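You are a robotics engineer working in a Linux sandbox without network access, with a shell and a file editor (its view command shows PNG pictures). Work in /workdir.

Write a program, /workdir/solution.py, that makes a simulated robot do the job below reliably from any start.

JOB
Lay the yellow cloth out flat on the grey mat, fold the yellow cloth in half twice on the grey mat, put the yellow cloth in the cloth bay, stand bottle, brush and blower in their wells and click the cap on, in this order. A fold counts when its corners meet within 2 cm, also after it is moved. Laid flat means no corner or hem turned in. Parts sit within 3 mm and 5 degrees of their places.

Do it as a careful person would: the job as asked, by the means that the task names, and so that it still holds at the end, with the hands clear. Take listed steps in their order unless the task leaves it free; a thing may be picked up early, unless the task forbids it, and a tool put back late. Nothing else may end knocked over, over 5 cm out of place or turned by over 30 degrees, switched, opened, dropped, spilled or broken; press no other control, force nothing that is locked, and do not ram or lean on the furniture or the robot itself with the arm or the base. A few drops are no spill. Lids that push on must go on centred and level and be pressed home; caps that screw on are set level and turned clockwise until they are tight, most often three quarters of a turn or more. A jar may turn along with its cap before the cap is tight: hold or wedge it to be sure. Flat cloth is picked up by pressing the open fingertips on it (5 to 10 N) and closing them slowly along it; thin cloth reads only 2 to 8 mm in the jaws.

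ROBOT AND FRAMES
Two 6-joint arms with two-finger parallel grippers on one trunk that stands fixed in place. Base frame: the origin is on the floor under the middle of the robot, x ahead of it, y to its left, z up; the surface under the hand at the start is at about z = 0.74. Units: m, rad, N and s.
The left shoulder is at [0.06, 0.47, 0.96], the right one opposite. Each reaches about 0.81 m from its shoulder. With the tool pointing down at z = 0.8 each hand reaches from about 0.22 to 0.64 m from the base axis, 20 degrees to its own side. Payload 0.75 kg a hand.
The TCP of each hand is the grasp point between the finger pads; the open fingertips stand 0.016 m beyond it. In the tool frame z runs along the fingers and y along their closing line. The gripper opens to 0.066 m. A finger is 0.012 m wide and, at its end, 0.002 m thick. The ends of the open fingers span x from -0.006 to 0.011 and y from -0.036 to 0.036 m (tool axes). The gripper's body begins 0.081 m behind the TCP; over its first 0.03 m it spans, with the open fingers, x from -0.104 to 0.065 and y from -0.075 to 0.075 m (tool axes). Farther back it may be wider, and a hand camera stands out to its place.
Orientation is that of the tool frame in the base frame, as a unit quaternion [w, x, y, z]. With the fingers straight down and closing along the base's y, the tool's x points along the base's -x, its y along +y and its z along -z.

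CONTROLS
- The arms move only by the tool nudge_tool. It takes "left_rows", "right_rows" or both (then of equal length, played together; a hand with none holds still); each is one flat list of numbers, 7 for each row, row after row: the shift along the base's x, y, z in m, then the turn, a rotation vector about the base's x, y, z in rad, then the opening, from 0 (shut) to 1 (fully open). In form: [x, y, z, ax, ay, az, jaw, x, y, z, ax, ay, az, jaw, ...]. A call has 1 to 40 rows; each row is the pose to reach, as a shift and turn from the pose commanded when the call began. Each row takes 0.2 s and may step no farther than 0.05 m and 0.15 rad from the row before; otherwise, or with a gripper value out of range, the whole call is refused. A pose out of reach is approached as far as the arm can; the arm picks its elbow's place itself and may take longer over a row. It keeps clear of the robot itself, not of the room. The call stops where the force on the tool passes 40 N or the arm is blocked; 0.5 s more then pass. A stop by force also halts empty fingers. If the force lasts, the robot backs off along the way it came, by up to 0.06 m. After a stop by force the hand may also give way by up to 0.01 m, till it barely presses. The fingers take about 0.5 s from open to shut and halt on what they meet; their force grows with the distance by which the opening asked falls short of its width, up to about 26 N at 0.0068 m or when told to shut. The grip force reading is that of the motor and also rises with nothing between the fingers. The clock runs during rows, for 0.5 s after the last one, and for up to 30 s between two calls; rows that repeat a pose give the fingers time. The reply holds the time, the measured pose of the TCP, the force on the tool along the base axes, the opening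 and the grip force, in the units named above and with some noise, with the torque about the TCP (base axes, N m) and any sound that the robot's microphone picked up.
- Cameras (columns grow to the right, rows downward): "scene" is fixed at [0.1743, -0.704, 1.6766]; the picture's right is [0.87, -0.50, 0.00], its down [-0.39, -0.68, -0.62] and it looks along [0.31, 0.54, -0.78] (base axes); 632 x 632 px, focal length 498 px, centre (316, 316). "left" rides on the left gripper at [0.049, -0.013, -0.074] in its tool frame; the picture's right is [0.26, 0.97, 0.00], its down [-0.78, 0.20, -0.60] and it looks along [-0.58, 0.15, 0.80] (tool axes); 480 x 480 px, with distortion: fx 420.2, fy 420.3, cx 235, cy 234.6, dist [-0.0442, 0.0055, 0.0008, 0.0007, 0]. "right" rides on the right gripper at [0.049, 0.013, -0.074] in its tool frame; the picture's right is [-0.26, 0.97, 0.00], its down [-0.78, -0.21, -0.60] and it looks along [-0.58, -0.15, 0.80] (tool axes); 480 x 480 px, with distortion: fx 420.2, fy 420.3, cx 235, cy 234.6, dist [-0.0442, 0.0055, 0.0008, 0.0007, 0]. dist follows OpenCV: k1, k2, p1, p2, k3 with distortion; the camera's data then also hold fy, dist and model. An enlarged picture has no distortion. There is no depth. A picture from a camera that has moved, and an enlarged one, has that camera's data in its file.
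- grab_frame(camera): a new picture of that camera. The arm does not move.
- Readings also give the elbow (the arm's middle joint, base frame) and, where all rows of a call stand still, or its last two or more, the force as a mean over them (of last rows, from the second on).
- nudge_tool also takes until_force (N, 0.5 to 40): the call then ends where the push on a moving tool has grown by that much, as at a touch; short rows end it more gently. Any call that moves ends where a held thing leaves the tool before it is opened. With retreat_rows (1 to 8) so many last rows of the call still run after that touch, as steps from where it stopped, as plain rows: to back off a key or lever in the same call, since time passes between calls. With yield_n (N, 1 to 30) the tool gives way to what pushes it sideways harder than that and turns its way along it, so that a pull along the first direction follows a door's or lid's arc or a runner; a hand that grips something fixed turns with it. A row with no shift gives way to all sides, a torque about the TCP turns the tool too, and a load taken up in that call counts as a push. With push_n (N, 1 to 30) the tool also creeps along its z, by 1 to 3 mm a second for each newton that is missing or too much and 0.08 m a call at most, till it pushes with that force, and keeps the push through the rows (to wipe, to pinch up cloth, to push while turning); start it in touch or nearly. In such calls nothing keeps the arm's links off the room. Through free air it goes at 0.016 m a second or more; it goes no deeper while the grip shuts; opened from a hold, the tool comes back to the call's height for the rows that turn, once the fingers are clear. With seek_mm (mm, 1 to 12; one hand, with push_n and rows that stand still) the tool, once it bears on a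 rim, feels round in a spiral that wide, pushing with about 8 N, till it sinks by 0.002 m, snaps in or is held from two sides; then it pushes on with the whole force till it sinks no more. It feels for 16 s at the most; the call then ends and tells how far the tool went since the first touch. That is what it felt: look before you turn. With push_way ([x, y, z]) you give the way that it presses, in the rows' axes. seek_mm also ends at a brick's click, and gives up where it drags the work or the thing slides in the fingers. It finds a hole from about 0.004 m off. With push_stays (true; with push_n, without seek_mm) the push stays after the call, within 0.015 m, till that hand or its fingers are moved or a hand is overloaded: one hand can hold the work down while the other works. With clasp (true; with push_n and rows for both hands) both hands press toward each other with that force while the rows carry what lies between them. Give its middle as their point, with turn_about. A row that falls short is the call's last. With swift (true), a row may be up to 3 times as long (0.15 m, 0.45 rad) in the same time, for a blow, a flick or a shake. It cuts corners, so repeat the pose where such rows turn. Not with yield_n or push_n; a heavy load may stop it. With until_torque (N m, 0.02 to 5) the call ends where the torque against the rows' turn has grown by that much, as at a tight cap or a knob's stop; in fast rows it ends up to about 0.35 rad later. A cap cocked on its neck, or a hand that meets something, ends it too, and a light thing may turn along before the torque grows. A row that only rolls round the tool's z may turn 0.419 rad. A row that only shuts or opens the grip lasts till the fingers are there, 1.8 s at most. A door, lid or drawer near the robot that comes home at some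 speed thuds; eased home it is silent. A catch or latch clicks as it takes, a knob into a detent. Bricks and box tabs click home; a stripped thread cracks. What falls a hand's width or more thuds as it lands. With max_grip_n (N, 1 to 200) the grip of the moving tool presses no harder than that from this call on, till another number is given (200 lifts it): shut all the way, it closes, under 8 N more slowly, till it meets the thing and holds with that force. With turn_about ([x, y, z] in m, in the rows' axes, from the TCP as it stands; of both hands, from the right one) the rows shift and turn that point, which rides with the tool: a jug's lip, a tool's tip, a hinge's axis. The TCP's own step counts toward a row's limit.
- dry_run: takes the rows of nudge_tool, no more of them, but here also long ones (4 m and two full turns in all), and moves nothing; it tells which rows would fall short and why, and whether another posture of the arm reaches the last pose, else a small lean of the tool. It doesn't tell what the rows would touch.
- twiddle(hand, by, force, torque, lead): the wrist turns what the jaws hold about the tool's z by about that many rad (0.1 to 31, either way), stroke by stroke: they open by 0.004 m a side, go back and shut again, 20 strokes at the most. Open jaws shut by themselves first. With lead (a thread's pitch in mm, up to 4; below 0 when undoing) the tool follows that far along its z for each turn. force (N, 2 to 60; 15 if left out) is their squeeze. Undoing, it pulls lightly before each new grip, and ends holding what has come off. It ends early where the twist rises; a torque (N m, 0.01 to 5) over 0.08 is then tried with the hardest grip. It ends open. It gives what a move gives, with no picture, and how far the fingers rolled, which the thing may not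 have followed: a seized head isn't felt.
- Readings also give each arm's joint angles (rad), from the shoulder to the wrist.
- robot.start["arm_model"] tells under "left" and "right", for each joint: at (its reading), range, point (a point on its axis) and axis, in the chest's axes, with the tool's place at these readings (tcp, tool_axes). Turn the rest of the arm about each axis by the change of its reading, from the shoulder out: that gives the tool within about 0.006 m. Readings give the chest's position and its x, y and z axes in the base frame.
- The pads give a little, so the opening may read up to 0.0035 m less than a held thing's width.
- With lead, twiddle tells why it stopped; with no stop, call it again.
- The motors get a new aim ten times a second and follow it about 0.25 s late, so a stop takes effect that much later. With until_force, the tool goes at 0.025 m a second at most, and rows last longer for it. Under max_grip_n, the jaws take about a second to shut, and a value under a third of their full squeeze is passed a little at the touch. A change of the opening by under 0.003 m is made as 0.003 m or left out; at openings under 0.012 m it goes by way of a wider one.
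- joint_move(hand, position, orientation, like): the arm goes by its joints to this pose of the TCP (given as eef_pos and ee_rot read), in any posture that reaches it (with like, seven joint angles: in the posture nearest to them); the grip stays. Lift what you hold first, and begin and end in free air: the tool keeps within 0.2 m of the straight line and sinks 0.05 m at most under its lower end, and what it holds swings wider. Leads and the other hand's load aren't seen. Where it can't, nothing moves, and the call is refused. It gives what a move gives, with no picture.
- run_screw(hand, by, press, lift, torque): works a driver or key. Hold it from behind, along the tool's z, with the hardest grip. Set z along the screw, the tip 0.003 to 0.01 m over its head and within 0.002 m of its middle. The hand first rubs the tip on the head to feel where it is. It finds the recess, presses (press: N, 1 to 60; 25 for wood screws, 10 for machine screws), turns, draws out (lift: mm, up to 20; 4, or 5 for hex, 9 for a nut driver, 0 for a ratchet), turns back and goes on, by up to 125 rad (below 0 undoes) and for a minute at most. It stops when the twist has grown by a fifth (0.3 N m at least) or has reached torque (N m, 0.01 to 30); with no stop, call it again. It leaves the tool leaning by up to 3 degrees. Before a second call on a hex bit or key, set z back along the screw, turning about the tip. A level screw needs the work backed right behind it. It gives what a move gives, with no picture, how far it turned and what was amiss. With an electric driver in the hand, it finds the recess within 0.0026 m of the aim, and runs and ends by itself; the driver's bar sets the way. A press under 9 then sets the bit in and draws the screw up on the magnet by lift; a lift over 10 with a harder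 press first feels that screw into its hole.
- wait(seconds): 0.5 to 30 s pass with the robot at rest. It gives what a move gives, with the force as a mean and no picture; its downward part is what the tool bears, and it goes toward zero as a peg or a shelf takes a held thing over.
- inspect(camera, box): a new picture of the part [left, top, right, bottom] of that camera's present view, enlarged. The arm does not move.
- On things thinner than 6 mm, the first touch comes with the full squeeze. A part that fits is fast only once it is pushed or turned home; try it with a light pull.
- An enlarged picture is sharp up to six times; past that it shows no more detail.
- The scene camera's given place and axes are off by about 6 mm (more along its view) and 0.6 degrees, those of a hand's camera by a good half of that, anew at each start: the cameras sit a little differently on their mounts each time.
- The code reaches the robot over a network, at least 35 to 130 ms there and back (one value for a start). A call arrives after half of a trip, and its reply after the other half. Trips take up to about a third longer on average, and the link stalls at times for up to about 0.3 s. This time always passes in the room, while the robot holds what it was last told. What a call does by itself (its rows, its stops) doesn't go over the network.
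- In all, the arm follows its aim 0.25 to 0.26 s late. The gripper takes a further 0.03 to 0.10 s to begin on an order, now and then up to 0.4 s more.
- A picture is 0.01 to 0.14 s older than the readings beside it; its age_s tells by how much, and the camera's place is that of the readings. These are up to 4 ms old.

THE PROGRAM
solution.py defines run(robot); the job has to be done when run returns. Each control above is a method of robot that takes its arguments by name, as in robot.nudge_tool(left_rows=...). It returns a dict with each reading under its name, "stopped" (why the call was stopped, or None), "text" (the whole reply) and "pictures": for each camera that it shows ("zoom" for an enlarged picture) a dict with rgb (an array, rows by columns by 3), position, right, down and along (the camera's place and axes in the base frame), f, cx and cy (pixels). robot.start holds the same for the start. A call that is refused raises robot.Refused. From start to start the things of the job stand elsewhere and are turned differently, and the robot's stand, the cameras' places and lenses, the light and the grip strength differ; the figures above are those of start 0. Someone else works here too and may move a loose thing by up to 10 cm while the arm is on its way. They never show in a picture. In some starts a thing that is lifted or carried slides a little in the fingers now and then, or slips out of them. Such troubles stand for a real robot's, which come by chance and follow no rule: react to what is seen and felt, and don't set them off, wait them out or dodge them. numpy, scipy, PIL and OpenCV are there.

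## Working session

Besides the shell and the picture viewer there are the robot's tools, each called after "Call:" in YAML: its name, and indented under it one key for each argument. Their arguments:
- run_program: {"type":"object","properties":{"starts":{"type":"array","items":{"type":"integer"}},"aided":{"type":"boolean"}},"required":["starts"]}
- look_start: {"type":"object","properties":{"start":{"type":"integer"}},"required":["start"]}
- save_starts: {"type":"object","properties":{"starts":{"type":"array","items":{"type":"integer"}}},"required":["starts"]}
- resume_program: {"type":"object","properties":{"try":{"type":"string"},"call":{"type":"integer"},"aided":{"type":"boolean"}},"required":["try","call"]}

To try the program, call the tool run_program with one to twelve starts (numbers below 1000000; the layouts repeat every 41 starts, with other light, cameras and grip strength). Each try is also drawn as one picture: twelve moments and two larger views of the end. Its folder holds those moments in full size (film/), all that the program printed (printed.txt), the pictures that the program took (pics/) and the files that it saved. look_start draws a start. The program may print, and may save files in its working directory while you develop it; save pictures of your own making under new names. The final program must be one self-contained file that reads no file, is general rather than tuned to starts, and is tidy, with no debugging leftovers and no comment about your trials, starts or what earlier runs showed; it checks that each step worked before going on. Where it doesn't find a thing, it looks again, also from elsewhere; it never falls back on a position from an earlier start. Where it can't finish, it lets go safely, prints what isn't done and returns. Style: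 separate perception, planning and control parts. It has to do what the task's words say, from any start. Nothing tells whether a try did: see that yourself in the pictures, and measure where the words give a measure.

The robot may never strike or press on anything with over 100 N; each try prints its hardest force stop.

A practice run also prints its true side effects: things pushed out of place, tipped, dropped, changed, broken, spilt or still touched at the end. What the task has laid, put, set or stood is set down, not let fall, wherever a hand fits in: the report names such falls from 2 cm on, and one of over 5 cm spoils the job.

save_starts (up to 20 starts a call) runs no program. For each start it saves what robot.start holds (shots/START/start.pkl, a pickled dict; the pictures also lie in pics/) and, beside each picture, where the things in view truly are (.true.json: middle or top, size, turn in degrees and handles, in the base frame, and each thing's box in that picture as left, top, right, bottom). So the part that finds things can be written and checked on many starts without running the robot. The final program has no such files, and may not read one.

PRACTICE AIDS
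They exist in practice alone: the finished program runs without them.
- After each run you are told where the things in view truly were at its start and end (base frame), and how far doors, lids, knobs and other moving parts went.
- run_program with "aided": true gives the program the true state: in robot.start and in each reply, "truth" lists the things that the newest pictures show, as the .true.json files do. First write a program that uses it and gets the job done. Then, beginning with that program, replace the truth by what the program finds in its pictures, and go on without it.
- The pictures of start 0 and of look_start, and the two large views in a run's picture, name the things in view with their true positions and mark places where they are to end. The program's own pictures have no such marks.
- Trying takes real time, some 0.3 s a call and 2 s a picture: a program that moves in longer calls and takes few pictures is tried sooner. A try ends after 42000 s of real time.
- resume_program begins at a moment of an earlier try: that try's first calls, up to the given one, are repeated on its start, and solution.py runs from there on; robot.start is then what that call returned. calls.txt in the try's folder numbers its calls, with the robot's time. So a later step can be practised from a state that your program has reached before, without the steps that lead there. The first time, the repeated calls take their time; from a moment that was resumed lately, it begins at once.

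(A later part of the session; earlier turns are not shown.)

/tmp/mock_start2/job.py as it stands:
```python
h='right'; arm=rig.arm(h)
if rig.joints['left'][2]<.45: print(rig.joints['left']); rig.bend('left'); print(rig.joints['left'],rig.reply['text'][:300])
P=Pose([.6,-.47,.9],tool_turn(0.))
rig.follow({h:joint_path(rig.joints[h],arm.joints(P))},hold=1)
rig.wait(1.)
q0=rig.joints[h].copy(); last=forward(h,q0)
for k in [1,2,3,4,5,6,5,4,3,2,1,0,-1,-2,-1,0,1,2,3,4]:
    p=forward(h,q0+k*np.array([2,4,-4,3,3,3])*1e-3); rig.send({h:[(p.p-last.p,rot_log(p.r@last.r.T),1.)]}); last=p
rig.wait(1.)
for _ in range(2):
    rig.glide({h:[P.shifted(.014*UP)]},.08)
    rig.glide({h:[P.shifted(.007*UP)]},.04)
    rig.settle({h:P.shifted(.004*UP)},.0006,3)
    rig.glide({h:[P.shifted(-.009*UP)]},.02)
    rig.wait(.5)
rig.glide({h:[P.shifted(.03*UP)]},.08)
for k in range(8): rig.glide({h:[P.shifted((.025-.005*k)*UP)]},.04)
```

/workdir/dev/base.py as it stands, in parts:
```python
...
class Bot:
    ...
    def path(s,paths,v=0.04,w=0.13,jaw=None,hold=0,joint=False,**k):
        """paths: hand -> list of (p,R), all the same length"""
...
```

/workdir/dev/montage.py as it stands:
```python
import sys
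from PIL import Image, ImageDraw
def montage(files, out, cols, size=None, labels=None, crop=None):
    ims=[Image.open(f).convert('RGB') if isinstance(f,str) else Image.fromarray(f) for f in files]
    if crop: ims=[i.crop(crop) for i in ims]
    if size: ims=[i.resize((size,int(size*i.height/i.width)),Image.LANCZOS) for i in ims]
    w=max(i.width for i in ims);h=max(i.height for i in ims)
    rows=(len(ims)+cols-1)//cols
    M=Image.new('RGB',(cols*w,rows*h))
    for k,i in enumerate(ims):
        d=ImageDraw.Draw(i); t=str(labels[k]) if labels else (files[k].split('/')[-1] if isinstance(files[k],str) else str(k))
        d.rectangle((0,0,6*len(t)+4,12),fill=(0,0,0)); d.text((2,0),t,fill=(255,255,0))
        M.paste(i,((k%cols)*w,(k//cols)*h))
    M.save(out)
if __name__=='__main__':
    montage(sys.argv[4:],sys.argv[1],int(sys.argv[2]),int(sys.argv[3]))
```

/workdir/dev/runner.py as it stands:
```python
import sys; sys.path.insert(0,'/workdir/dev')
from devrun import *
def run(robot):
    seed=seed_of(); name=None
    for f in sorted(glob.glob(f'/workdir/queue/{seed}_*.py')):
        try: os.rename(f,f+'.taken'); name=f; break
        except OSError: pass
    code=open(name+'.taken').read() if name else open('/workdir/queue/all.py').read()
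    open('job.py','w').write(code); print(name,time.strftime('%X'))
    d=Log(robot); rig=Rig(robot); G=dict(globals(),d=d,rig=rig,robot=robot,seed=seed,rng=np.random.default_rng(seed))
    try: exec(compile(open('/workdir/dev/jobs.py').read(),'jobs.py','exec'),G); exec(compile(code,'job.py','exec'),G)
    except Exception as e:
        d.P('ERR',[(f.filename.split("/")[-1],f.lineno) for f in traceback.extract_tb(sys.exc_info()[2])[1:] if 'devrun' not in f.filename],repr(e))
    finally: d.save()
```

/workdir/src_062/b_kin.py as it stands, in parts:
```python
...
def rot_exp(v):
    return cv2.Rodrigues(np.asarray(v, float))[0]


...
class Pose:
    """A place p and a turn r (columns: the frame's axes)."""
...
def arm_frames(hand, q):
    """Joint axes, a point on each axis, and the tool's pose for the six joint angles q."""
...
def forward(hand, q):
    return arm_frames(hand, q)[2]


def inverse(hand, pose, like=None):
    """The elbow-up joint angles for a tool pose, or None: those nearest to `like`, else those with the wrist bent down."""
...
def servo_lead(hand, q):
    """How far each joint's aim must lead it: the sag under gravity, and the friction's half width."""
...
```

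```bash
cd /workdir; grep -n "calls" dev/devrun.py dev/jobs.py dev/runner.py | head; python - <<'E'
import pickle,numpy as np
c=pickle.load(open('runs/064_start84/calls.pkl','rb'))
print(type(c[0]), c[0].keys() if isinstance(c[0],dict) else None)
print(c[1].keys())
for i,x in enumerate(c):
    r=x['r']
    print(i,x.get('n'),{k:(len(v) if isinstance(v,list) else v) for k,v in x.get('k',{}).items()}, r.get('clock'), r.get('right_eef_pos'), r.get('right_wrist_force'), r.get('right_mean force'))
print(c[-1]['r'].keys())
E
```

```text
dev/devrun.py:7:        s.robot=robot; s.truth={}; s.L=[]; s.t0=time.time(); s.f=open('log.txt','w'); s.g=open('trace.txt','w'); s.clock=0; s.n=0; s.stage='start'; s.rig=None; s.events=[]; s.calls=[dict(k={},r={a:b for a,b in robot.start.items() if a.startswith(('left','right','clock'))})]
dev/devrun.py:27:        if 'left_wrist_force' in r: s.calls.append(dict(n=s.n,k=k,r={a:b for a,b in r.items() if a.startswith(('left','right','clock','stopped'))}))
dev/devrun.py:51:        pickle.dump(s.calls,open('calls.pkl','wb'))
<class 'dict'> dict_keys(['k', 'r'])
dict_keys(['n', 'k', 'r'])
0 None {} 0.0 [0.3469, -0.2336, 1.0849] [0.0, 0.4, -0.2] None
1 1 {'right_rows': 91} 3.2 [0.6003, -0.4679, 0.9002] [-16.5, 1.2, -0.2] None
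2 2 {'seconds': 1.0} 4.8 [0.6007, -0.4682, 0.9002] [-15.4, 0.0, -0.2] [-15.84, 0.28, -0.49]
3 3 {'right_rows': 7} 5.6 [0.6017, -0.4681, 0.8996] [-12.5, -0.1, 1.0] None
4 4 {'right_rows': 7} 6.4 [0.6025, -0.4675, 0.8978] [-18.9, -0.4, -2.0] None
5 5 {'right_rows': 7} 7.2 [0.6026, -0.4659, 0.8977] [-7.9, 0.0, 0.8] None
6 6 {'right_rows': 7} 7.9 [0.603, -0.4656, 0.8976] [0.2, -0.2, 2.5] None
7 7 {'right_rows': 7} 8.7 [0.6029, -0.4639, 0.8968] [-8.4, -0.6, 0.5] None
8 8 {'right_rows': 7} 9.5 [0.6027, -0.462, 0.8938] [-18.3, -0.5, -1.1] None
9 9 {'right_rows': 7} 10.3 [0.6027, -0.4619, 0.8938] [-14.8, -0.4, -0.8] None
10 10 {'right_rows': 7} 11.1 [0.6032, -0.4625, 0.892] [8.8, 0.3, 2.8] None
11 11 {'right_rows': 7} 11.9 [0.6032, -0.4637, 0.8922] [4.8, 0.5, 2.8] None
12 12 {'right_rows': 7} 12.7 [0.6031, -0.4657, 0.8918] [8.7, 0.9, 0.8] None
13 13 {'right_rows': 7} 13.4 [0.603, -0.4666, 0.892] [-1.1, 1.0, -1.0] None
14 14 {'right_rows': 7} 14.2 [0.6027, -0.4687, 0.8897] [11.5, -0.4, 1.6] None
15 15 {'right_rows': 7} 15.0 [0.6025, -0.4702, 0.8895] [14.3, 0.4, 0.8] None
16 16 {'right_rows': 7} 15.8 [0.6013, -0.4724, 0.8862] [17.7, 0.5, 0.0] None
17 17 {'right_rows': 7} 16.9 [0.6011, -0.4718, 0.8861] [-0.3, 0.0, -2.6] None
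18 18 {'right_rows': 7} 17.7 [0.6007, -0.4718, 0.8864] [-1.8, 0.2, -2.5] None
19 19 {'right_rows': 7} 18.5 [0.6008, -0.4696, 0.8868] [-0.2, -0.2, -2.3] None
20 20 {'right_rows': 7} 19.3 [0.6008, -0.4683, 0.8887] [-2.0, 0.4, -0.7] None
21 21 {'right_rows': 7} 20.1 [0.601, -0.4676, 0.8888] [-10.7, 0.1, -3.3] None
22 22 {'right_rows': 7} 20.9 [0.601, -0.4658, 0.889] [-4.6, -0.4, -0.4] None
23 23 {'seconds': 1.0} 22.5 [0.6012, -0.4657, 0.8892] [-4.4, 0.2, -0.3] [-4.49, -0.43, -0.84]
24 24 {'right_rows': 21} 23.7 [0.5997, -0.4669, 0.9168] [5.4, 0.7, -4.5] None
25 25 {'right_rows': 14} 24.6 [0.6002, -0.4702, 0.9059] [13.9, 0.2, 2.7] None
26 26 {'right_rows': 14} 25.6 [0.5992, -0.4701, 0.9061] [-17.6, -0.5, -2.1] None
27 27 {'right_rows': 14} 26.6 [0.6023, -0.4708, 0.906] [-10.2, -0.7, 1.7] None
28 28 {'right_rows': 14} 27.6 [0.6, -0.4695, 0.9034] [7.1, -0.1, 1.4] None
29 29 {'right_rows': 28} 29.0 [0.6001, -0.4699, 0.8925] [1.7, -0.5, 4.4] None
30 30 {'seconds': 0.5} 30.1 [0.6, -0.4699, 0.8921] [1.3, 0.4, 5.3] [2.06, -0.53, 4.06]
31 31 {'right_rows': 21} 31.3 [0.5986, -0.4698, 0.9092] [0.3, 0.1, -6.6] None
32 32 {'right_rows': 7} 32.1 [0.601, -0.4692, 0.9079] [21.2, -0.6, 0.0] None
33 33 {'right_rows': 14} 33.1 [0.5996, -0.4694, 0.9046] [5.7, 0.5, 3.4] None
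34 34 {'right_rows': 14} 34.1 [0.5997, -0.4715, 0.9062] [-17.2, 0.0, -1.5] None
35 35 {'right_rows': 14} 35.0 [0.6009, -0.4705, 0.905] [-16.7, -0.7, -1.5] None
36 36 {'right_rows': 28} 36.4 [0.6005, -0.4688, 0.8906] [0.0, -0.3, 3.9] None
37 37 {'seconds': 0.5} 37.5 [0.6002, -0.4688, 0.8894] [-1.6, -0.2, 2.5] [-2.09, -0.05, 2.95]
38 38 {'right_rows': 35} 39.1 [0.5994, -0.4699, 0.9253] [0.3, -0.1, -6.2] None
39 39 {'right_rows': 7} 39.9 [0.601, -0.4692, 0.9267] [19.7, 1.2, 0.8] None
40 40 {'right_rows': 7} 40.7 [0.6003, -0.4705, 0.9207] [4.6, -0.1, 3.4] None
41 41 {'right_rows': 7} 41.7 [0.5997, -0.4693, 0.9144] [3.2, 0.5, 3.7] None
42 42 {'right_rows': 7} 42.5 [0.6005, -0.4706, 0.9125] [3.7, -0.3, 4.3] None
43 43 {'right_rows': 7} 43.3 [0.5994, -0.4704, 0.9043] [3.3, -0.3, 4.4] None
44 44 {'right_rows': 7} 44.1 [0.6012, -0.4697, 0.9006] [-18.3, -0.5, -1.7] None
45 45 {'right_rows': 7} 45.0 [0.5998, -0.4704, 0.8953] [11.7, -0.1, 1.9] None
46 46 {'right_rows': 7} 45.7 [0.5994, -0.4705, 0.8888] [2.7, 0.3, 2.9] None
dict_keys(['stopped', 'clock', 'left_eef_pos', 'left_ee_rot', 'left_wrist_force', 'left_torque', 'left_opening', 'left_grasp_force', 'left_joint angles', 'left_elbow', 'right_eef_pos', 'right_ee_rot', 'right_wrist_force', 'right_torque', 'right_opening', 'right_grasp_force', 'right_joint angles', 'right_elbow', "right joints allow a turn about the tool's z of"])
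```

```bash
cd /workdir; cat dev/lib.py | head -40; cat > dev/t_servo.py <<'E'
import sys,pickle; sys.path.insert(0,'/workdir/dev')
from lib import *
np.set_printoptions(precision=1,suppress=True,linewidth=200)
def quat(q): return Rotation.from_quat(np.roll(q,-1)).as_matrix()
def series(run,h='right'):
    c=pickle.load(open(f'/workdir/runs/{run}/calls.pkl','rb'))
    out=[]; cmd=None
    for x in c:
        r=x['r']; q=np.array(r[h+'_joint angles'])[[0,1,3,4,5,6]]*[SIDE[h],1,1,SIDE[h],1,SIDE[h]]
        if cmd is None: cmd=forward(h,q)
        rows=x['k'].get(h+'_rows')
        if rows is not None:
            l=rows[-7:]; cmd=Pose(cmd.p+l[:3],rot_exp(l[3:6])@cmd.r)
        qc=inverse(h,cmd,q)
        ax,pt,tool=arm_frames(h,q)
        F=np.array(r.get(h+'_mean force',r[h+'_wrist_force'])); T=np.array(r[h+'_torque'])
        tau=np.array([a@(np.cross(tool.p-p,F)+T) for a,p in zip(ax,pt)])
        out.append(dict(q=q,qc=qc,tau=tau,p=np.array(r[h+'_eef_pos']),cmd=cmd,F=F,k=x['k'],tool=tool))
    return out
if __name__=='__main__':
    for i,s in enumerate(series(sys.argv[1])):
        sag,fr=servo_lead('right',s['q'])
        print(i,'q',(s['q']-series.q0)*1e3 if i>2 else '', 'e',(s['qc']-s['q'])*1e3,'tau*10',s['tau']*10, 'dp',(s['p']-s['tool'].p)*1e3)
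        if i==2: series.q0=s['q']; print('sag',sag*1e3,'fr',fr*1e3)
E
python dev/t_servo.py 064_start84
```

```text
import os,glob,pickle,sys,json
os.environ.setdefault('OMP_NUM_THREADS','1'); os.environ.setdefault('OPENBLAS_NUM_THREADS','1')
for _f in sorted(glob.glob('/workdir/src/*.py')): exec(compile(open(_f).read(),_f,'exec'))
np.set_printoptions(precision=4,suppress=True,linewidth=170)
from montage import montage
def rd_joints(r):
    return {h:np.array(r[h+'_joint angles'])[[0,1,3,4,5,6]]*[SIDE[h],1,1,SIDE[h],1,SIDE[h]] for h in HANDS}
def mkview(cam,pic,r): return View(cam,pic,rd_joints(r),{h:r[h+'_opening'] for h in HANDS})
def shot(i):
    s=pickle.load(open(f'/workdir/shots/{i}/start.pkl','rb')); T={}
    for c in ['scene','left','right']:
        for x in json.load(open(f'/workdir/shots/{i}/pics/000_{c}.true.json'))['things']: T[x['name']]=x
    return {c:mkview(c,s['pictures'][c],s) for c in s['pictures']},T
SHOTS=list(range(46))+[82,83,1000,2001]
def load_log(run):
    L=pickle.load(open(f'/workdir/runs/{run}/log.pkl','rb'))
    for e in L:
        v=View.__new__(View); v.__dict__.update(e['view']); v.pose=Pose(*v.pose); v.read=Pose(*v.read); e['v']=v
    return L
def load_cal(seed):
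    rough,err,cov,bay,pic,_=pickle.load(open(f'/workdir/dev/cal_{seed}.pkl','rb')); cal=Calibration(rough[:3],rough[3:]); cal.adopt(err); cal.covariance=cov; cal.bay=bay; return cal
0 q  e [-0.  0. -0. -0.  0. -0.] tau*10 [ 1.2  1.1  0.2  0.7 -0.4 -0.1] dp [0.3 0.4 0.3]
1 q  e [ -0.8  13.2 -25.7 -12.1   3.5  -0.4] tau*10 [ 7.  13.8 43.7  3.4 35.7 -0.1] dp [-0.1 -0.2  0.4]
2 q  e [  1.2  13.2 -23.7 -12.1   3.5  -0.4] tau*10 [ 1.3 14.4 42.4  1.2 33.9  0.4] dp [-0.2  0.6 -0.2]
sag [ -0.  -27.   -5.6  -0.   -0.   -0. ] fr [ 2.5 20.9  7.   4.5  5.   4.5]
3 q [ 0.  2.  0.  0. -3.  0.] e [  3.2  15.3 -27.9  -9.1   9.7   2.6] tau*10 [-0.7  4.6 30.   0.3 27.4  0.3] dp [0.4 0.7 0.3]
4 q [  0.  10. -10.   2.   2.   0.] e [  5.2  11.3 -22.1  -8.1   7.9   5.5] tau*10 [-1.8 19.6 49.1 -1.8 34.7 -0.1] dp [ 0.2  0.9 -0.1]
5 q [  0.  10. -10.  11.   2.   0.] e [  7.2  15.4 -26.3 -14.1  11.    8.5] tau*10 [ 0.4  1.2 17.5 -0.8 16.4 -0.1] dp [ 0.3  0.7 -0.2]
6 q [  2.  10. -10.  11.  -1.   0.] e [  7.2  19.5 -30.5 -11.2  17.2  11.5] tau*10 [ -0.4 -11.   -5.2  -1.1   2.3  -0.7] dp [ 0.1 -0.1 -0.3]
7 q [  4.  12. -10.  12.  -1.  11.] e [  7.2  21.6 -34.7  -9.2  20.3   3.5] tau*10 [-2.6  2.9 19.4 -2.  17.1 -0.2] dp [ 0.2  0.3 -0. ]
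8 q [  6.  26. -24.  16.  13.  11.] e [  7.2  11.6 -24.9 -10.2   9.5   6.5] tau*10 [-1.  15.4 45.2 -1.6 33.7 -0.3] dp [0.3 0.3 0.4]
9 q [  6.  26. -26.  18.  14.  11.] e [  5.2   7.6 -18.7 -15.2   5.3   3.5] tau*10 [-0.8 13.5 37.9 -0.5 28.9 -0.2] dp [-0.   0.  -0.2]
10 q [  6.  26. -19.  14.   4.  11.] e [  3.2   3.5 -21.5 -14.2  12.2   0.5] tau*10 [  0.6 -18.5 -27.2   1.2 -14.8   0.4] dp [0.2 0.2 0.1]
11 q [  6.  26. -19.  11.   4.   4.] e [  1.2  -0.6 -17.3 -14.1   9.    4.5] tau*10 [  2.  -16.2 -17.8   1.5  -7.2   0.4] dp [ 0.2 -0.4  0.3]
12 q [  2.  26. -19.  11.   4.  -2.] e [  3.2  -4.7 -13.1 -17.1   5.9   7.5] tau*10 [  4.3  -8.1 -21.6   2.4 -15.2   0.2] dp [ 0.1 -0.2 -0.1]
13 q [  0.  26. -19.  11.   4.  -3.] e [  3.2  -8.7  -8.9 -20.1   2.7   5.6] tau*10 [5.4 5.  4.4 2.3 1.  0.1] dp [-0.1 -0.   0.1]
14 q [ -1.  26. -10.   4.  -3.  -5.] e [  2.2 -12.8 -13.7 -16.1   6.5   4.6] tau*10 [ -2.6 -14.8 -31.3  -0.4 -20.9   0.3] dp [ 0.5 -0.2  0.5]
15 q [-5. 24. -8.  4. -5. -7.] e [  4.2 -14.9 -11.5 -19.1   5.4   3.6] tau*10 [  1.5 -12.7 -36.2   1.5 -26.8   0.8] dp [ 0.2  0.5 -0.2]
16 q [ -5.  24.   4.  -5. -14.  -8.] e [  2.2 -18.9 -19.3 -13.1  11.2   1.6] tau*10 [  3.3 -10.6 -42.1   1.8 -32.8  -0.2] dp [0.2 0.1 0. ]
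17 q [ -5.  24.   4.  -1. -12. -10.] e [  4.2 -14.9 -23.5 -14.1  12.4   6.6] tau*10 [-0.2 11.9  6.  -0.3 -1.9  0.2] dp [ 0.4 -0.1 -0.1]
18 q [ -5.  24.   2.  -1. -10. -10.] e [  6.2 -10.8 -25.7 -11.1  13.5   9.6] tau*10 [ 1.2 13.9 10.9  0.5  2.6 -0.1] dp [-0.1 -0.1 -0.4]
19 q [ -1.  24.   2.  -1. -10.  -7.] e [  4.2  -6.7 -29.9  -8.1  16.7   9.6] tau*10 [-0.6 12.7  7.3 -0.3  0.4 -0.5] dp [ 0.  -0.1  0. ]
20 q [-1. 24. -5.  7. -1. -2.] e [  6.2  -2.7 -27.1 -13.1  10.9   7.5] tau*10 [ 2.3  6.7  8.5  0.1  5.5 -0.1] dp [ 0.1 -0.4 -0.2]
21 q [-1. 24. -5.  9. -1. -2.] e [  8.2   1.4 -31.3 -12.1  14.   10.5] tau*10 [ 0.7 23.6 34.5 -0.4 19.3  0.1] dp [ 0.3 -0.1 -0.1]
22 q [ 2. 24. -5.  9. -1.  0.] e [  7.2   5.5 -35.5  -9.2  17.2  11.5] tau*10 [-1.4  5.5 12.8 -1.4  9.3 -0.6] dp [0.3 0.1 0.1]
23 q [ 2. 24. -7.  9. -1.  0.] e [  7.2   5.5 -33.5  -9.2  17.2  11.5] tau*10 [-1.7  8.1 14.  -1.8  9.3 -0.4] dp [-0.   0.2 -0.2]
24 q [  2.  -9. -40.   4.  56.   0.] e [  2.4 -34.8 -17.5 -15.7   6.6   6.3] tau*10 [  3.5  21.2   0.2   2.1 -11.7   0.1] dp [ 0.1  0.  -0.3]
25 q [ -3. -11.   0.   0.   6.  -5.] e [  2.4  -9.4 -14.6 -13.7   8.8   6.8] tau*10 [  0.9 -19.2 -38.6   1.2 -24.9   0.2] dp [-0.1  0.2 -0.4]
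26 q [ -3. -11.  -1.   4.  14.  -7.] e [  2.4  12.4 -25.3  -8.8  11.2   8.7] tau*10 [-2.9 18.1 46.  -1.  32.5  0.3] dp [ 0.3 -0.5 -0.5]
27 q [ -3.  -5. -10.   0.   7.   0.] e [  2.3  11.8 -20.9 -13.6   4.7  10.6] tau*10 [-3.7 -1.1 21.9 -1.  22.9 -0.1] dp [ 0.1 -0.4 -0. ]
28 q [ -5.  -5.   0.   5.   7. -10.] e [  4.4  -1.1  -9.4 -10.    9.5   8.8] tau*10 [ -0.5 -14.2 -24.   -0.8 -16.8  -0. ] dp [0.2 1.  0.3]
29 q [ -5.   3.  20.   4. -21.  -2.] e [ 10.1  12.5  -6.2 -18.6  -0.7  14.3] tau*10 [ -2.3 -22.2 -14.6  -0.5  -0.7  -0.4] dp [ 0.2  0.8 -0.3]
30 q [ -3.   5.  20.   4. -21.  -2.] e [  8.1  10.5  -6.2 -18.6  -0.7  14.3] tau*10 [ -2.7 -20.9 -14.7  -0.4  -1.7  -0.2] dp [ 0.2 -0.3  0.4]
31 q [ -3.  -7. -17.   0.  34.  -5.] e [  8.2 -34.8 -20.9 -16.9   8.6   5.5] tau*10 [ 0.4 33.1 16.5  0.4 -3.   0.1] dp [ 0.1  0.6 -0. ]
32 q [ -1. -11.  -7.   2.  13.  -3.] e [  6.2 -31.4  -9.9 -10.2   3.3   3.9] tau*10 [ -3.3  -8.1 -47.8  -2.3 -39.5  -0.2] dp [ 0.4 -0.3 -0.5]
33 q [ -1. -11.   6.   4.   2.  -5.] e [  0.4  12.3 -19.3 -12.1  10.2   3.9] tau*10 [  2.4 -18.8 -21.2   0.3  -8.7   0.2] dp [-0.  -0.9  0.1]
34 q [ -5. -11.  -1.  -1.  11.  -8.] e [  2.4  17.6 -32.9 -15.8  16.4   6.6] tau*10 [-0.1 14.8 43.3  0.9 31.9 -0.2] dp [ 0.2  0.2 -0.4]
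35 q [-5. -5. -7.  4.  9. -2.] e [  8.1  17.1 -28.4  -9.5   7.1  11.7] tau*10 [-3.6 19.6 46.9 -2.5 35.7 -0.3] dp [-0.1  0.2 -0.1]
36 q [ -1.   7.  20.   2. -24.  -5.] e [  6.9  14.4 -11.8 -16.5   3.3   4.3] tau*10 [ -2.  -18.6  -9.    0.1   2.5   0.4] dp [ 0.3  0.1 -0.1]
37 q [ -1.   9.  20.   2. -24.  -5.] e [  6.9  12.4 -11.8 -16.5   3.3   4.3] tau*10 [ -0.5 -12.8  -1.7   1.    5.9   0.3] dp [ 0.1  0.1 -0.2]
38 q [ -3. -11. -64.   0.  86. -10.] e [  3.3 -36.  -20.  -14.5   8.3   7.8] tau*10 [-1.  30.8 15.3  0.1 -3.2  0.5] dp [ 0.3  0.5 -0.1]
39 q [ -3. -18. -56.   4.  70.   2.] e [  3.2 -34.4  -4.2  -9.7  -0.7   9.2] tau*10 [  6.5 -10.  -45.2   1.4 -38.4  -0.1] dp [ 0.2  0.4 -0.1]
40 q [ -3. -19. -35.   0.  49.  -5.] e [  3.2   8.5 -10.3 -14.5   5.4   1.3] tau*10 [ -0.6 -17.4 -17.9   0.7  -6.4   0.1] dp [ 0.  -0.1 -0.3]
41 q [ -3. -12. -26.   5.  41.  -7.] e [  3.2   8.6 -12.  -10.7   4.6   3.4] tau*10 [  2.6 -19.4 -16.5   0.1  -4.4   0.1] dp [ 0.2  0.1 -0.2]
42 q [ -3. -12. -19.   0.  28.   0.] e [  3.2  11.4  -8.6 -16.7   2.2   5.3] tau*10 [ -1.4 -22.5 -19.    0.3  -4.9  -0.2] dp [ 0.  -0.2  0. ]
43 q [ -3. -12.   9.   2.   0.  -8.] e [  3.3  17.3 -22.1 -10.2  13.3   1.8] tau*10 [ -1.4 -22.9 -18.4  -1.4  -3.9  -0.2] dp [ 0.  -0.4  0.1]
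44 q [-3.  2. -3.  4.  2. -5.] e [  3.2  12.5 -24.3 -12.    8.8   9.8] tau*10 [-2.3 17.5 47.  -2.  33.9 -0.3] dp [ 0.1 -0.1  0.4]
45 q [ -3.   2.  13.   0. -10.  -5.] e [  3.2 -13.3  -7.7 -16.9   1.1  10.2] tau*10 [ -0.7 -15.3 -32.2   0.3 -20.8   0.2] dp [ 0.3 -0.  -0.1]
46 q [ -3.   2.  35.   2. -36.   2.] e [  3.2  13.9 -17.7 -10.    7.1   3.4] tau*10 [  1.8 -15.3 -13.1  -0.   -3.1  -0.2] dp [ 0.2 -0.5 -0.1]
```

```bash
cd /workdir; cat dev/jobs.py; cat dev/devrun.py
```

```text
class TimeUp(BaseException): pass
def setup():
    global w
    robot.rig=rig; watch_parts(d)
    w=d.work=ClothWork(rig); watch_cloth(d)
    w.beyond=-.007; w.wider=-.014; w.high=.014; w.taut=.002; w.low=.035; w.skim=.001; w.pat=False; w.lax=True; w.v={}
    def after(q,r,a): d.p('   true corners',[tuple(r3(np.array(corner_truth(q,p)))) for p in (0,16,32,48)])
    d.wrap(Square,'faults',after)
    def ears(w,r,q):
        d.events.append(dict(kind='ears',n=d.n,rim=q.rim,lack=q.lack,C=d.cloth()[0],angles=w.angles))
        d.p('   ears',r,[' '.join('%s%s'%(c[0],'-' if a is None else round(np.degrees(a))) for p,c,a in w.angles if p==k) for k in (0,16,32,48)])
    d.wrap(ClothWork,'turned_in',ears)
    d.wrap(Outline,'overlap',lambda o,r,e:d.p('overlap %.2f'%r,o.found and o.known.sum()))
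    def spread0(w,*a): d.stage='spread'; d.t_spread=d.clock
    d.wrap(ClothWork,'spread',lambda w,o,*a:d.P('FLAT after %d'%(d.clock-d.t_spread),d.cloth()[1],*true_shape(d.cloth()[0]),d.n),spread0)
    def f1(w,o): d.stage='f1'; d.C0=d.cloth()[0]
    def f1b(w,r,o): K=d.cloth()[0]; o=np.argsort(K[:,0]); d.far,d.near=[p[np.argsort(d.C0[p,0])] for p in (o[2:],o[:2])]
    d.wrap(ClothWork,'fold_first',f1b,f1)
    def f2(w,o): d.stage='f2'; d.sh=sh=Sheet(o); d.K0=d.cloth()[0]; d.R=np.array([sh.ahead,sh.across,UP]).T
    d.wrap(ClothWork,'fold_second',lambda w,r,o:d.P('f2',{a:r3(b) if not isinstance(b,bool) else b for a,b in w.v.items()}),f2)
    def show(what):
        K=d.cloth()[0]; m=K[d.far].mean(0)*[1,1,0]+[0,0,TABLE]; d.p(what,'far',r3((K[d.far]-m)@d.R),'near',r3((K[d.near]-m)@d.R),'near-tip',r3((K[d.near]-rig.tip('left'))@d.R),[rig.opening[h] for h in HANDS])
    def late(w,r,*a):
        rig.look('right'); show('late'); d.p('far end moved',r3((at_height((d.cloth()[0]-d.K0)[d.far].mean(0),0)+w.v['back']*d.sh.ahead)@d.R),'seen',r3(r@d.R))
    d.wrap(ClothWork,'creep',late)
    def down(w,*a): rig.look('left'); show('down')
    d.wrap(ClothWork,'let_out',lambda w,r,*a:(rig.look('left'),show('out')),down)
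    def clamped(w,r,strip):
        rig.look('left'); K=d.cloth()[0]; d.p('clamped: near-seen',r3((K[d.near]-r[1])@d.R),'moved',r3((K-d.K0)[d.near]@d.R),'near-tip',r3((K[d.near]-rig.tip('left'))@d.R),rig.opening['left'])
    d.wrap(ClothWork,'clamp_corner',clamped)
    def check(job,o,deep,what):
        sh=Sheet(o); K=d.cloth()[0]; R=np.array([sh.ahead,sh.across,UP]).T; info=('sheet',r3(sh.sides),r3(sh.ragged),'excess',r3(sh.excess(deep,STRIP_WIDTH)),d.n)
        d.events.append(dict(kind='fold',stage=job.stage,n=d.n,points=o.points,known=o.known,C=K,far=d.far,near=d.near))
        if job.stage==1: d.P('F1 far/near',*[r3((K[p[1]]-K[p[0]])@R) for p in (d.far,d.near)],*info)
        else:
            d.P('F2 max',max(misses(K)),'near-far',r3((K[d.near].mean(0)-K[d.far].mean(0))@R),*info); d.zoom(o.centre,.13)
            for v in w.views: rig.magnify(v,sh.corners[2])
    d.wrap(Job,'check_fold',None,check)
    strict=Job.check_fold
    def lax(job,o,deep,what):
        try: strict(job,o,deep,what)
        except Failed as e:
            d.P('REJECTED',what)
            if not w.lax or Sheet(o).excess(deep,STRIP_WIDTH)>.05: raise
            job.stage=1 if 'first' in what else 2
    Job.check_fold=lax
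    def st(w,o): d.stage='st'; d.K0=d.cloth()[0]
    d.wrap(ClothWork,'stow',None,st)
    d.wrap(ClothWork,'clamp_square',lambda w,r,sq:(rig.look('right'),d.p('clamped square',rig.opening['right'],'moved',r3((d.cloth()[0]-d.K0)[np.r_[d.far,d.near]]))))
    def bay(w,o,hands=HANDS,distance=.46,z=0):
        if z>BAY_FLOOR:
            K=d.cloth()[0]; P=rig.room.case.inv()(o.points[o.known])[:,:2]; d.P('BAY max',max(misses(K)),r3(rig.room.case.inv()(K).mean(0)),'outline',r3(P.min(0)),r3(P.max(0)),'excess',r3(Sheet(o).excess(.155,.153)),d.n)
    d.wrap(ClothWork,'outline',bay)
    d.wrap(ClothWork,'put_down',None,lambda w:d.p('FAILED',d.stage,sys.exc_info()[1],sys.exc_info()[2] and [x.name for x in traceback.extract_tb(sys.exc_info()[2])[1:] if 'devrun' not in x.filename][-4:]))
    def seat(pw,n): d.stage='parts'
    d.wrap(PartWork,'seat',None,seat)
def corner_truth(q,place):
    C=d.cloth()[0]; c=C[norm(C-q.rim[place]).argmin()]; return c[2]-TABLE,norm((c-q.rim[place])[:2])
def begin(limit):
    global pw,job
    def watch(rig,*a,**k):
        if d.clock>limit: raise TimeUp
    d.wrap(Rig,'send',None,watch)
    dev_start(d,rig,False); setup(); job=Job(robot); job.rig=rig
    job.parts=pw=PartWork(rig,d.views); job.cloth=w
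def full():
    try:
        try:
            os.environ.get('MOCK') or pw.clear_the_way(); d.p('cleared')
            job.pack_cloth()
            rig.sight({'right':rig.room.case([.13,0,.78])},.3); d.zoom(rig.room.case([0,0,.75]),.14)
            for n in PROFILES: pw.seat(n)
            d.P('DONE',job.doubts)
        except Failed as e: d.P('STOPPED',e)
        job.stand_clear()
    except TimeUp: d.P('TIME UP',d.stage)
def resume(run):
    """from the twice folded cloth of an earlier try"""
    global o,sq,case,R
    dev_resume(d,rig,run); setup(); D=load_dev(run); e=[e for e in D['events'] if e['kind']=='fold' and e['stage']==2][0]
    d.far,d.near=e['far'],e['near']; o=Outline.__new__(Outline); o.points,o.known,o.centre=e['points'],e['known'],e['points'].mean(0); sq=Sheet(o)
    rig.room.pushed_case=case=rig.room.case; d.stage='stow'; d.K0=d.cloth()[0]
def stack(what,zoom=None,cams=()):
    if zoom is not None: d.zoom(zoom,.17)
    for c in cams: rig.look(c)
    K=rig.room.case.inv()(d.cloth()[0])[np.r_[d.far,d.near]]-[0,0,TABLE]; d.P(what,max(misses(K)),r3(K),'tip',r3(rig.room.case.inv()(rig.tip('right'))-[0,0,TABLE]),rig.opening['right'],d.cloth()[1])
def result():
    o=w.outline(['right'],.3,BAY_FLOOR+.004); stack('END',case([0,0,TABLE]))
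"""logging harness around src"""
import sys,time,traceback; sys.path.insert(0,'/workdir/dev')
from exp import *
import lib
class Log:
    def __init__(s,robot):
        s.robot=robot; s.truth={}; s.L=[]; s.t0=time.time(); s.f=open('log.txt','w'); s.g=open('trace.txt','w'); s.clock=0; s.n=0; s.stage='start'; s.rig=None; s.events=[]; s.calls=[dict(k={},r={a:b for a,b in robot.start.items() if a.startswith(('left','right','clock'))})]
        s.note(robot.start)
        for n in ('nudge_tool','wait','grab_frame','inspect','joint_move')[:4+hasattr(robot,'joint_move')]:
            def wrapf(f):
                def g(**k):
                    r=f(**k); s.n+=1; s.note(r); s.trace(k,r); return r
                return g
            setattr(robot,n,wrapf(getattr(robot,n)))
        look=Rig.look
        def look2(rig,cam,box=None):
            v=look(rig,cam,box); s.L.append(dict(v=v,stage=s.stage,n=s.n,clock=s.clock,truth=dict(s.truth))); return v
        Rig.look=look2
    def note(s,r):
        s.clock=r.get('clock',s.clock)
        for t in r.get('truth') or []: s.truth[t['name']]=t
        if r.get('stopped'): s.p('STOP',r['stopped'])
        for k in r:
            if 'sound' in k or 'hear' in k: s.p('SOUND',k,r[k])
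        if any(x in r.get('text','') for x in ('click','thud','sound','heard')): s.p('TEXT',[l for l in r['text'].split('\n') if any(x in l for x in ('click','thud','sound','heard'))],[k for k in r if not k.startswith(('left','right'))])
    def trace(s,k,r):
        if 'left_wrist_force' in r: s.calls.append(dict(n=s.n,k=k,r={a:b for a,b in r.items() if a.startswith(('left','right','clock','stopped'))}))
        if 'left_wrist_force' in r: print(s.n,'%.1f'%s.clock,{a:(len(b)//7 if a.endswith('rows') else b) for a,b in k.items()},*[(h[0],r3(r[h+'_eef_pos']),[round(x) for x in r[h+'_wrist_force']],r[h+'_opening']) for h in HANDS],r.get('stopped') or '',file=s.g,flush=True)
    def p(s,*a): print('[%d %.0f]'%(s.n,s.clock),' '.join(map(str,a)).replace('np.float64','').replace('np.True_','True').replace('np.False_','False'),file=s.f,flush=True)
    def P(s,*a): s.p(*a); print('[%.0f]'%s.clock,*a)
    def mine(s,p): return s.rig.calibration.case(np.array(p)-np.r_[s.bay,0])
    def cloth(s):
        t=s.truth['yellow cloth']; return s.mine(t['own_corners']),t['lies_open']
    def wrap(s,cls,name,after=None,before=None):
        f=getattr(cls,name)
        def g(self,*a,**k):
            if before: before(self,*a,**k)
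            try: r=f(self,*a,**k)
            except Exception as e: s.p(name,'raised',repr(e)); raise
            if after: after(self,r,*a,**k)
            return r
        setattr(cls,name,g)
    def zoom(s,c,r=.3):
        v=s.scene; px=v.project(c); h=min(r*v.focal[0]/norm(c-v.pose.p),315); px=np.clip(px,h,631-h)
        return s.rig.look('scene',[px[0]-h,px[1]-h,px[0]+h,px[1]+h])
    def save(s):
        out=[]
        for e in s.L:
            d=e['v'].__dict__.copy(); d['pose']=(d['pose'].p,d['pose'].r); d['read']=(d['read'].p,d['read'].r); d['rgb']=cv2.imencode('.png',d['rgb'])[1].tobytes()
            out.append({**{k:v for k,v in e.items() if k!='v'},'view':d})
        pickle.dump(s.calls,open('calls.pkl','wb'))
        if s.rig is None or s.rig.room is None: return
        cal=s.rig.calibration; lf=s.rig.room.leaflet
        pickle.dump(dict(L=out,cal=(cal.rough,cal.errors,cal.covariance),bay=getattr(s,'bay',None),events=s.events,leaflet=(lf.p,lf.r)),open('dev.pkl','wb'))
        print('real',round(time.time()-s.t0))
def load_dev(run):
    D=pickle.load(open(f'/workdir/runs/{run}/dev.pkl','rb'))
    cal=Calibration(D['cal'][0][:3],D['cal'][0][3:]); cal.adopt(D['cal'][1]); cal.covariance=D['cal'][2]; D['cal']=cal
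    for e in D['L']:
        v=View.__new__(View); v.__dict__.update(e['view']); v.pose=Pose(*v.pose); v.read=Pose(*v.read); v.rgb=cv2.imdecode(np.frombuffer(v.rgb,np.uint8),1); e['v']=v
    D['mine']=lambda p: cal.case(np.array(p)-np.r_[D['bay'],0])
    return D
def dev_start(d,rig,parts=True):
    d.rig=rig; d.bay=np.array(d.truth['cloth bay']['top'][:2]); d.views=views=survey(rig); cal=rig.calibration
    d.scene=[v for v in views if v.camera=='scene'][0]; lf=rig.room.leaflet
    d.p('doubt',[round(cal.doubt(h,cal.mat([0,.1*-SIDE[h],.78]))*1000,1) for h in HANDS],len(views),len(cal.sightings),'leaflet',r3(cal.mat.inv()(lf.p)),round(np.degrees(bearing(lf.r[:,0]))))
    if parts: true_parts(d)
def true_shape(C):
    """side lengths, skew in degrees, heights"""
    K=C[np.argsort([bearing(c-C.mean(0)) for c in C])]; D=norm((K[:2]-K[2:])[:,:2])
    return 'sides',r3(norm((K-np.roll(K,-1,0))[:,:2])),'skew %.1f'%np.degrees((D[0]-D[1])/CLOTH_SIDE/2**.5),'z',r3(K[:,2]-TABLE),'at',r3(C.mean(0)[:2])
def watch_cloth(d):
    def state(): C,o=d.cloth(); return r3(C),o
    def held(w): 
        C=d.cloth()[0]; return {h[0]:(int(norm(C-w.rig.tip(h)).argmin()),r3(norm(C-w.rig.tip(h)).min()),r3(w.rig.tip(h)),w.rig.opening[h]) for h in w.held}
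    d.held=held
    def after_outline(w,o,*a,**k):
        C,op=d.cloth(); d.events.append(dict(kind='outline',stage=d.stage,n=d.n,points=o.points,known=o.known,centre=o.centre,area=o.area,C=C,open=op,tips=[(t.index,t.point,t.out,t.angles) for t in o.tips]))
        if d.stage=='spread' and o.area>.7*CLOTH_SIDE**2: d.p('outline area %.2f'%(o.area/CLOTH_SIDE**2),'open',op,*true_shape(C))
        else: d.p('outline area %.2f'%(o.area/CLOTH_SIDE**2),state(),[(round(t.score,2),int(norm(C-t.point).argmin()),r3(norm((C-t.point)[:,:2]).min())) for t in o.tips if t.score>.2])
        if d.stage!='spread':
            sh=Sheet(o); d.p('   sheet',r3(sh.sides),'ragged',r3(sh.ragged),'blunt',r3(sh.blunt))
    d.wrap(ClothWork,'outline',after_outline)
    d.wrap(Square,'faults',lambda q,r,a:d.p('   square support %.2f skew %.1f'%(q.support,np.degrees(q.skew)),'corners',r3(q.lack[::16]),'faults',{int(k):r3(q.lack[k]) for k in r}))
    d.wrap(ClothWork,'pinch',lambda w,r,*a,**k:d.p('pinched',held(w),state()),lambda w,holds,jaws,*a,**k:d.p('pinch',{h[0]:(r3(x.tip),round(x.facing,2),round(norm(x.lean),2),jaws[h]) for h,x in holds.items()}))
    d.wrap(ClothWork,'carry',lambda w,r,*a,**k:d.p('carried',held(w),state()))
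    d.wrap(ClothWork,'stretch',lambda w,r,*a,**k:d.p('stretched',r3(r),held(w)))
    d.wrap(ClothWork,'release',lambda w,r,*a,**k:d.p('released',state()))
    def laid(w,r,*a,**k): d.p('ACT spread_once',{a:round(float(b),3) for a,b in getattr(w,'v',{}).items() if np.ndim(b)==0}); w.v={}
    d.wrap(ClothWork,'spread_once',laid)
    d.wrap(ClothWork,'draw',lambda w,r,o,q,m:d.p('ACT draw',r3((m-q.pose.p)[:2])))
    d.wrap(ClothWork,'unskew',lambda w,r,o,q,s:d.p('ACT unskew %.1f'%np.degrees(s)))
    d.wrap(ClothWork,'stroke',None,lambda w,S:d.p('stroke',{h[0]:(r3(a.tip[:2]),r3(b.tip[:2]),round(norm(a.lean),2)) for h,(a,b) in S.items()}))
    d.wrap(ClothWork,'pinch_edge',lambda w,r,*a,**k:d.p('pinched',held(w),state()),lambda w,*a:d.p('pinch edge',state()))
    d.wrap(ClothWork,'scoop',lambda w,r,h,s,k:(d.p('scooped',h,r3(w.rig.tip(h)),w.rig.opening[h],state()),w.rig.look(h)))
    def hang(rig,r,*a,**k):
        if d.work.held: d.p('hang',held(d.work),state()); d.zoom(np.mean([rig.tip(h) for h in d.work.held],0)-.1*UP,.27)
    d.wrap(Rig,'wait',hang)
def misses(C):
    D=norm(C[:,None]-C[None]); return r3(D[np.triu_indices(4,1)])

def dev_resume(d,rig,run):
    """take the calibration of an earlier try"""
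    d.rig=rig
    if isinstance(run,int): cal=load_cal(run); d.bay=cal.bay; pic=pickle.load(open(f'/workdir/dev/cal_{run}.pkl','rb'))[4]; lf=None
    else: D=load_dev(run); cal=D['cal']; d.bay=D['bay']; lf=Pose(*D['leaflet'])
    rig.calibration=cal; rig.room=Room(cal)
    for h in HANDS:
        if d.robot.start[h+'_grasp_force']>5: rig.jaw[h]=0.
    if lf is not None: rig.room.leaflet,rig.room.leaflet_half=lf,LEAFLET_HALF+.02
    d.scene=rig.look('scene'); true_parts(d)
    if not isinstance(run,int): cal.grey=mat_grey([e['v'] for e in D['L'] if e['stage']=='start'][:12],cal)
def watch_parts(d):
    def true(n):
        t=d.truth.get(FULL[n]); 
        return (d.mine(t['centre']),round(t['tilt'],1)) if t else (np.zeros(3),None)
    def err(part): c,tilt=true(part.name); return 'err',(np.round((part.middle-c)*1e4)/10).tolist(),'tilt',tilt,'seen',round(np.degrees(np.arccos(np.clip(part.axis[2],-1,1))),1)
    d.perr=err
    def case_err(w):
        t=d.truth['cloth bay']; c=d.mine(t['top']); return r3((w.room.case.p-c)[:2]),r3((c-w.calibration.case.p)[:2])
    d.wrap(PartWork,'examine',lambda w,r,n:d.p('examined',n,r3(w.calibration.case.inv()(r.middle)[:2]),*err(r)))
    d.wrap(PartWork,'search',lambda w,r,n:d.P('searched',n,*err(r)))
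    d.wrap(PartWork,'pick',lambda w,r,g:d.p('picked',g.part.name,'pitch',g.pitch,'opening',w.rig.opening['right'],w.rig.reply['right_grasp_force'],'held',r3(w.held.p)))
    d.wrap(PartWork,'look_in_hand',lambda w,r,p,lifted=True:d.p('in hand' if lifted else 'gripped','case',case_err(w),(np.round(w.held.p*1e4)/10).tolist(),*err(Part(p.name,w.rig.tool('right')@w.held))))
    d.wrap(PartWork,'let_go',lambda w,r,g:d.p('let go',g.part.name,r3(w.calibration.case.inv()(w.room.parts[g.part.name].pose.p))))
    d.wrap(PartWork,'sits',lambda w,r,n,*a:d.P('sits',n,r,'true',(np.round((true(n)[0]-seat_of(w.room,n).middle)*1e4)/10).tolist(),true(n)[1]))
    d.wrap(PartWork,'find_case',lambda w,r:d.p('case',case_err(w)))
    d.wrap(PartWork,'press_cap'); d.wrap(PartWork,'sink'); d.wrap(PartWork,'set_aside')
```

```bash
cd /workdir; cat src/l_plan_parts.py; sed -n 1,57p src/a_head.py
```

```text
# ======================================================================================================
# Planning: moving the parts
# ======================================================================================================
# How far from its foot a part is gripped: from straight over its top, and from the side.
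GRIP_HEIGHTS = {"bottle": (0.034, 0.042), "brush": (0.03, 0.036), "blower": (0.03, 0.03), "cap": (0.008, 0.015)}
# How far over its seat a part meets the rim of its well, and the cap the bottle's collar.
RIM_HEIGHTS = {"bottle": 0.024, "brush": 0.024, "blower": 0.024, "cap": 0.012}
LIFT = 0.038  # from where a part is let down
CARRY = 0.072  # how high it travels: clear of the case even if it slides down in the fingers
SPINS = np.arange(0, 2 * np.pi, np.pi / 12)


class Grip:
    """The right hand's fingers on both sides of a part. They point to its foot, but for `pitch` from the direction `side`."""

    def __init__(self, part, side, pitch, flip=1):
        along, across = -np.cos(pitch) * part.axis - np.sin(pitch) * side, flip * np.cross(part.axis, side)
        turn = np.column_stack([np.cross(across, along), across, along])
        self.part, self.side, self.pitch, self.flip = part, side, pitch, flip
        self.opening = 2 * part.radius + 0.016
        point = part.pose([0, 0, GRIP_HEIGHTS[part.name][pitch > 0]])
        room_below = point[2] - part.bottom - 0.0015 - np.abs(turn[2, :2]) @ [0.0055, self.opening / 2]
        self.depth = min(0.018, room_below / -along[2]) if pitch > 0 else 0.0  # of the fingertips beyond the part's axis
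        self.pose = Pose(point + self.depth * along - turn @ TIP, turn)
        self.reach = 0.055 if pitch > 0 else part.length - GRIP_HEIGHTS[part.name][0] + 0.015  # from where it is approached

    def backed(self, pose):
        return pose.shifted(-self.reach * pose.r[:, 2])

    def on(self, part):
        """The same grip on the part as it is now seen."""
        return Grip(part, unit(self.side - (self.side @ part.axis) * part.axis), self.pitch, self.flip)

    def cost(self, room, pose, joints):
        """How awkward it is to take hold or to let go with the tool there; None if it cannot be done."""
        skip = (self.part.name,)
        q = room.admits("right", pose, self.opening, 0.002, joints, skip=skip)
        if q is None or any(room.admits("right", other, self.opening, 0.003, joints, skip=skip) is None
                            for other in (self.backed(pose), pose.towards(self.backed(pose), 0.5), pose.shifted(CARRY * UP))):
            return None
        tight = max(0, 1 - room.clearance("right", q, self.opening, skip) / 0.012)
        return 2 * tight + 0.15 * abs(q[3]) + 0.1 * abs(q[5]) + 2 * max(0, abs(q[5]) - 2.3, abs(q[3]) - 2.0) + 2 * max(0, 0.6 - q[4])


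def grips_on(part, attitude, pitch):
    """The grips with which a part can be brought to stand ("up") or to lie ("down"); `pitch` is for one that stands."""
    if part.upright:
        return [Grip(part, heading(spin), pitch, flip) for spin in SPINS for flip in ((1, -1) if pitch else (1,))]
    if part.lying:
        sides = [rot_exp(roll * part.axis) @ unit(UP - part.axis[2] * part.axis) for roll in (0, 0.15, -0.15, 0.3, -0.3)]
        pitches = (0.8, 0.65, 0.95) if attitude == "up" else (1.57, 1.3, 1.85, 2.1)
        return [grip for how in product(sides, pitches, (1, -1)) for grip in [Grip(part, *how)] if grip.depth > 0.005]
    return [Grip(part, heading(spin), 2.35, flip) for spin in SPINS[::2] for flip in (1, -1)] if attitude == "down" else []


def aligned(tool, held, place):
    """The tool's pose, turned as little as can be, that brings a part held at `held` (tool frame) to a place."""
    now = tool @ held
    swing = np.cross(now.r[:, 2], place.axis)
    turn = rot_exp(unit(swing) * np.arctan2(norm(swing), now.r[:, 2] @ place.axis)) @ now.r
    return Pose(place.pose.p, turn) @ held.inv()


def plan_move(room, joints, part, places, pitch=0.0):
    """The best grip, and the place (the first that will do) with the tool's pose there; or None."""
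    grips = grips_on(part, "up" if places[0].upright else "down", pitch) if places else []
    grips = [(cost + abs(grip.pitch - grips[0].pitch) + 4 * abs(grip.pose.r[2, 1]), grip)
             for grip in grips for cost in [grip.cost(room, grip.pose, joints)] if cost is not None]
    for place in places:
        options = []
        for cost, grip in sorted(grips, key=lambda option: option[0])[:6 if pitch else 1 if part.upright else 3]:
            for side in map(heading, SPINS) if place.upright else [UP]:
                turn = Grip(place, side, grip.pitch, grip.flip).pose.r
                pose = Pose(place.pose.p - turn @ grip.pose.inv()(part.pose.p), turn)
                more = grip.cost(room, pose, joints)
                if more is not None:
                    options.append((cost + more + 0.1 * grip.pose.gap(pose)[1], grip, place, pose))
        if options:
            return min(options, key=lambda option: option[0])[1:]
    return plan_move(room, joints, part, places, 0.3) if part.upright and not pitch else None


def in_the_way(room, part):
    """Whether a part is where the cloth, or a hand that holds it, has to go."""
    points = part.pose(part.hull())
    margin = 0.08 if points[:, 2].max() > TABLE + 0.05 else 0.015
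    return bool(box_distance(room.calibration.mat.inv()(points), (-MAT_HALF, MAT_HALF) * 2, 1.0).min() < margin
                or box_distance(room.case.inv()(points), (-0.1, 0.16, -0.1, 0.2), 1.0).min() < 0)


def parking_places(room, part, sights, yaws=(None,)):
    """Bare places beside the case for a part to stand at, or to lie at with these bearings; the best first."""
    case, options = room.case, []
    spots = [(-0.143, y) for y in np.arange(-0.105, 0.05, 0.015)] if yaws == (None,) else []
    for x, y in spots + list(product(np.arange(-0.16, 0.0, 0.025), (-0.175, -0.2, -0.225))):
        for yaw in yaws:
            place = Part.resting(part.name, case, case([x, y, 0]), yaw)
            points = place.pose(place.hull())
            gap = min([other.distance(points).min() for other in room.parts.values() if other.name != part.name] + [0.05])
            on_board = place.bottom > TABLE + 0.004
            ground = at_height(np.vstack([points, circle(*place.middle[:2], 0.025, 0, 12)[:0 if on_board else 12]]), place.bottom)
            if (gap > 0.02 and not in_the_way(room, place) and is_bare(sights, ground)
                    and (on_board or box_distance(case.inv()(points), BOARD_BOX, 1.0).min() > 0.008)):
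                options.append((0.3 * norm(place.middle - part.middle) - 3 * gap + max(0, x + 0.11) + 2 * max(0, 0.3 - place.middle[0]), place))
    return [place for _, place in sorted(options, key=lambda option: option[0])]


def seat_of(room, name):
    """The part as it sits when the job is done."""
    x, y, _ = WELLS["bottle" if name == "cap" else name]
    return Part(name, Pose(room.case([x, y, BAY_FLOOR + (CAP_SEAT if name == "cap" else 0)]), np.eye(3)))
"""Pack the screen cleaning kit: spread and fold the cloth, stow it, stand the parts, click the cap on.

The file has five parts: the known shapes, kinematics, perception, planning, and control with the job itself.
All poses are true poses in a frame whose table top is z = TABLE; the arms' readings are mapped into it by a
calibration that the program makes from its own pictures.
"""
from copy import copy
from itertools import islice, permutations, product, tee

import cv2
import numpy as np
from scipy import ndimage
from scipy.optimize import least_squares
from scipy.spatial.transform import Rotation

HANDS = ("left", "right")
UP = np.array([0.0, 0.0, 1.0])

# ======================================================================================================
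# Known shapes (m)
# ======================================================================================================
TABLE = 0.74
BOARD_TOP = 0.748
BAY_FLOOR = 0.752
CASE_TOP = 0.776
MAT_HALF = 0.2
CLOTH_SIDE = 0.315
STRIP_WIDTH = 0.153  # of the cloth folded once
LEAFLET_HALF, LEAFLET_LEAN, LEAFLET_TOP = 0.21, 0.35, TABLE + 0.27
PLATFORM_FRONT, PLATFORM_TOP = 0.21, 0.835  # the robot's own platform
# In the case's frame the origin is the middle of the cloth bay and x points to the wells.
BOARD_BOX = (-0.176, 0.164, -0.13, 0.13)
CASE_BOX = (-0.102, 0.160, -0.103, 0.103)
BAY_HALF = 0.099
BLOCK_BOX = (0.099, 0.157, -0.1, 0.1)
WELLS = {"bottle": (0.128, 0.062, 0.0168), "brush": (0.128, 0.004, 0.0103), "blower": (0.128, -0.058, 0.0208)}
# The parts are solids of revolution. Rings from the foot up: height, radius, and the colour from there to the next ring.
PROFILES = {
    "bottle": [(0, 0.0148, "white"), (0.0015, 0.016, "white"), (0.03, 0.016, "teal"), (0.0665, 0.016, "white"),
               (0.073, 0.016, "white"), (0.0792, 0.0128, "white"), (0.0793, 0.0092, "white"), (0.0913, 0.0092, "white"),
               (0.0914, 0.006, "white"), (0.098, 0.006, "white"), (0.1025, 0.003, None)],
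    "brush": [(0, 0.0084, "red"), (0.0012, 0.0095, "red"), (0.0474, 0.0095, "steel"), (0.0576, 0.0089, "bristle"),
              (0.0785, 0.0118, "bristle"), (0.084, 0.008, None)],
    "blower": [(0, 0.018, "black"), (0.0025, 0.02, "black"), (0.044, 0.02, "black"), (0.056, 0.017, "black"),
               (0.066, 0.0067, "orange"), (0.076, 0.0043, "orange"), (0.1, 0.002, None)],
    "cap": [(0, 0.012, "teal"), (0.028, 0.012, None)]}
CAP_SEAT = 0.0792  # the height of the cap's rim on the bottle

JAW_SPAN = 0.066
TIP = np.array([0.004, 0.0, 0.016])  # middle of the fingertips in the tool frame
# Outline of the open +y finger as its camera sees it: inner edge, tip, outer edge.
FINGER = np.array([[-0.0211, 0.0379, -0.0455], [-0.0002, 0.0323, 0.0143], [0.0094, 0.0323, 0.0143],
                   [0.0094, 0.0347, 0.0143], [0.0186, 0.0533, -0.0305]])


class Failed(Exception):
    """A step could not be done."""
```

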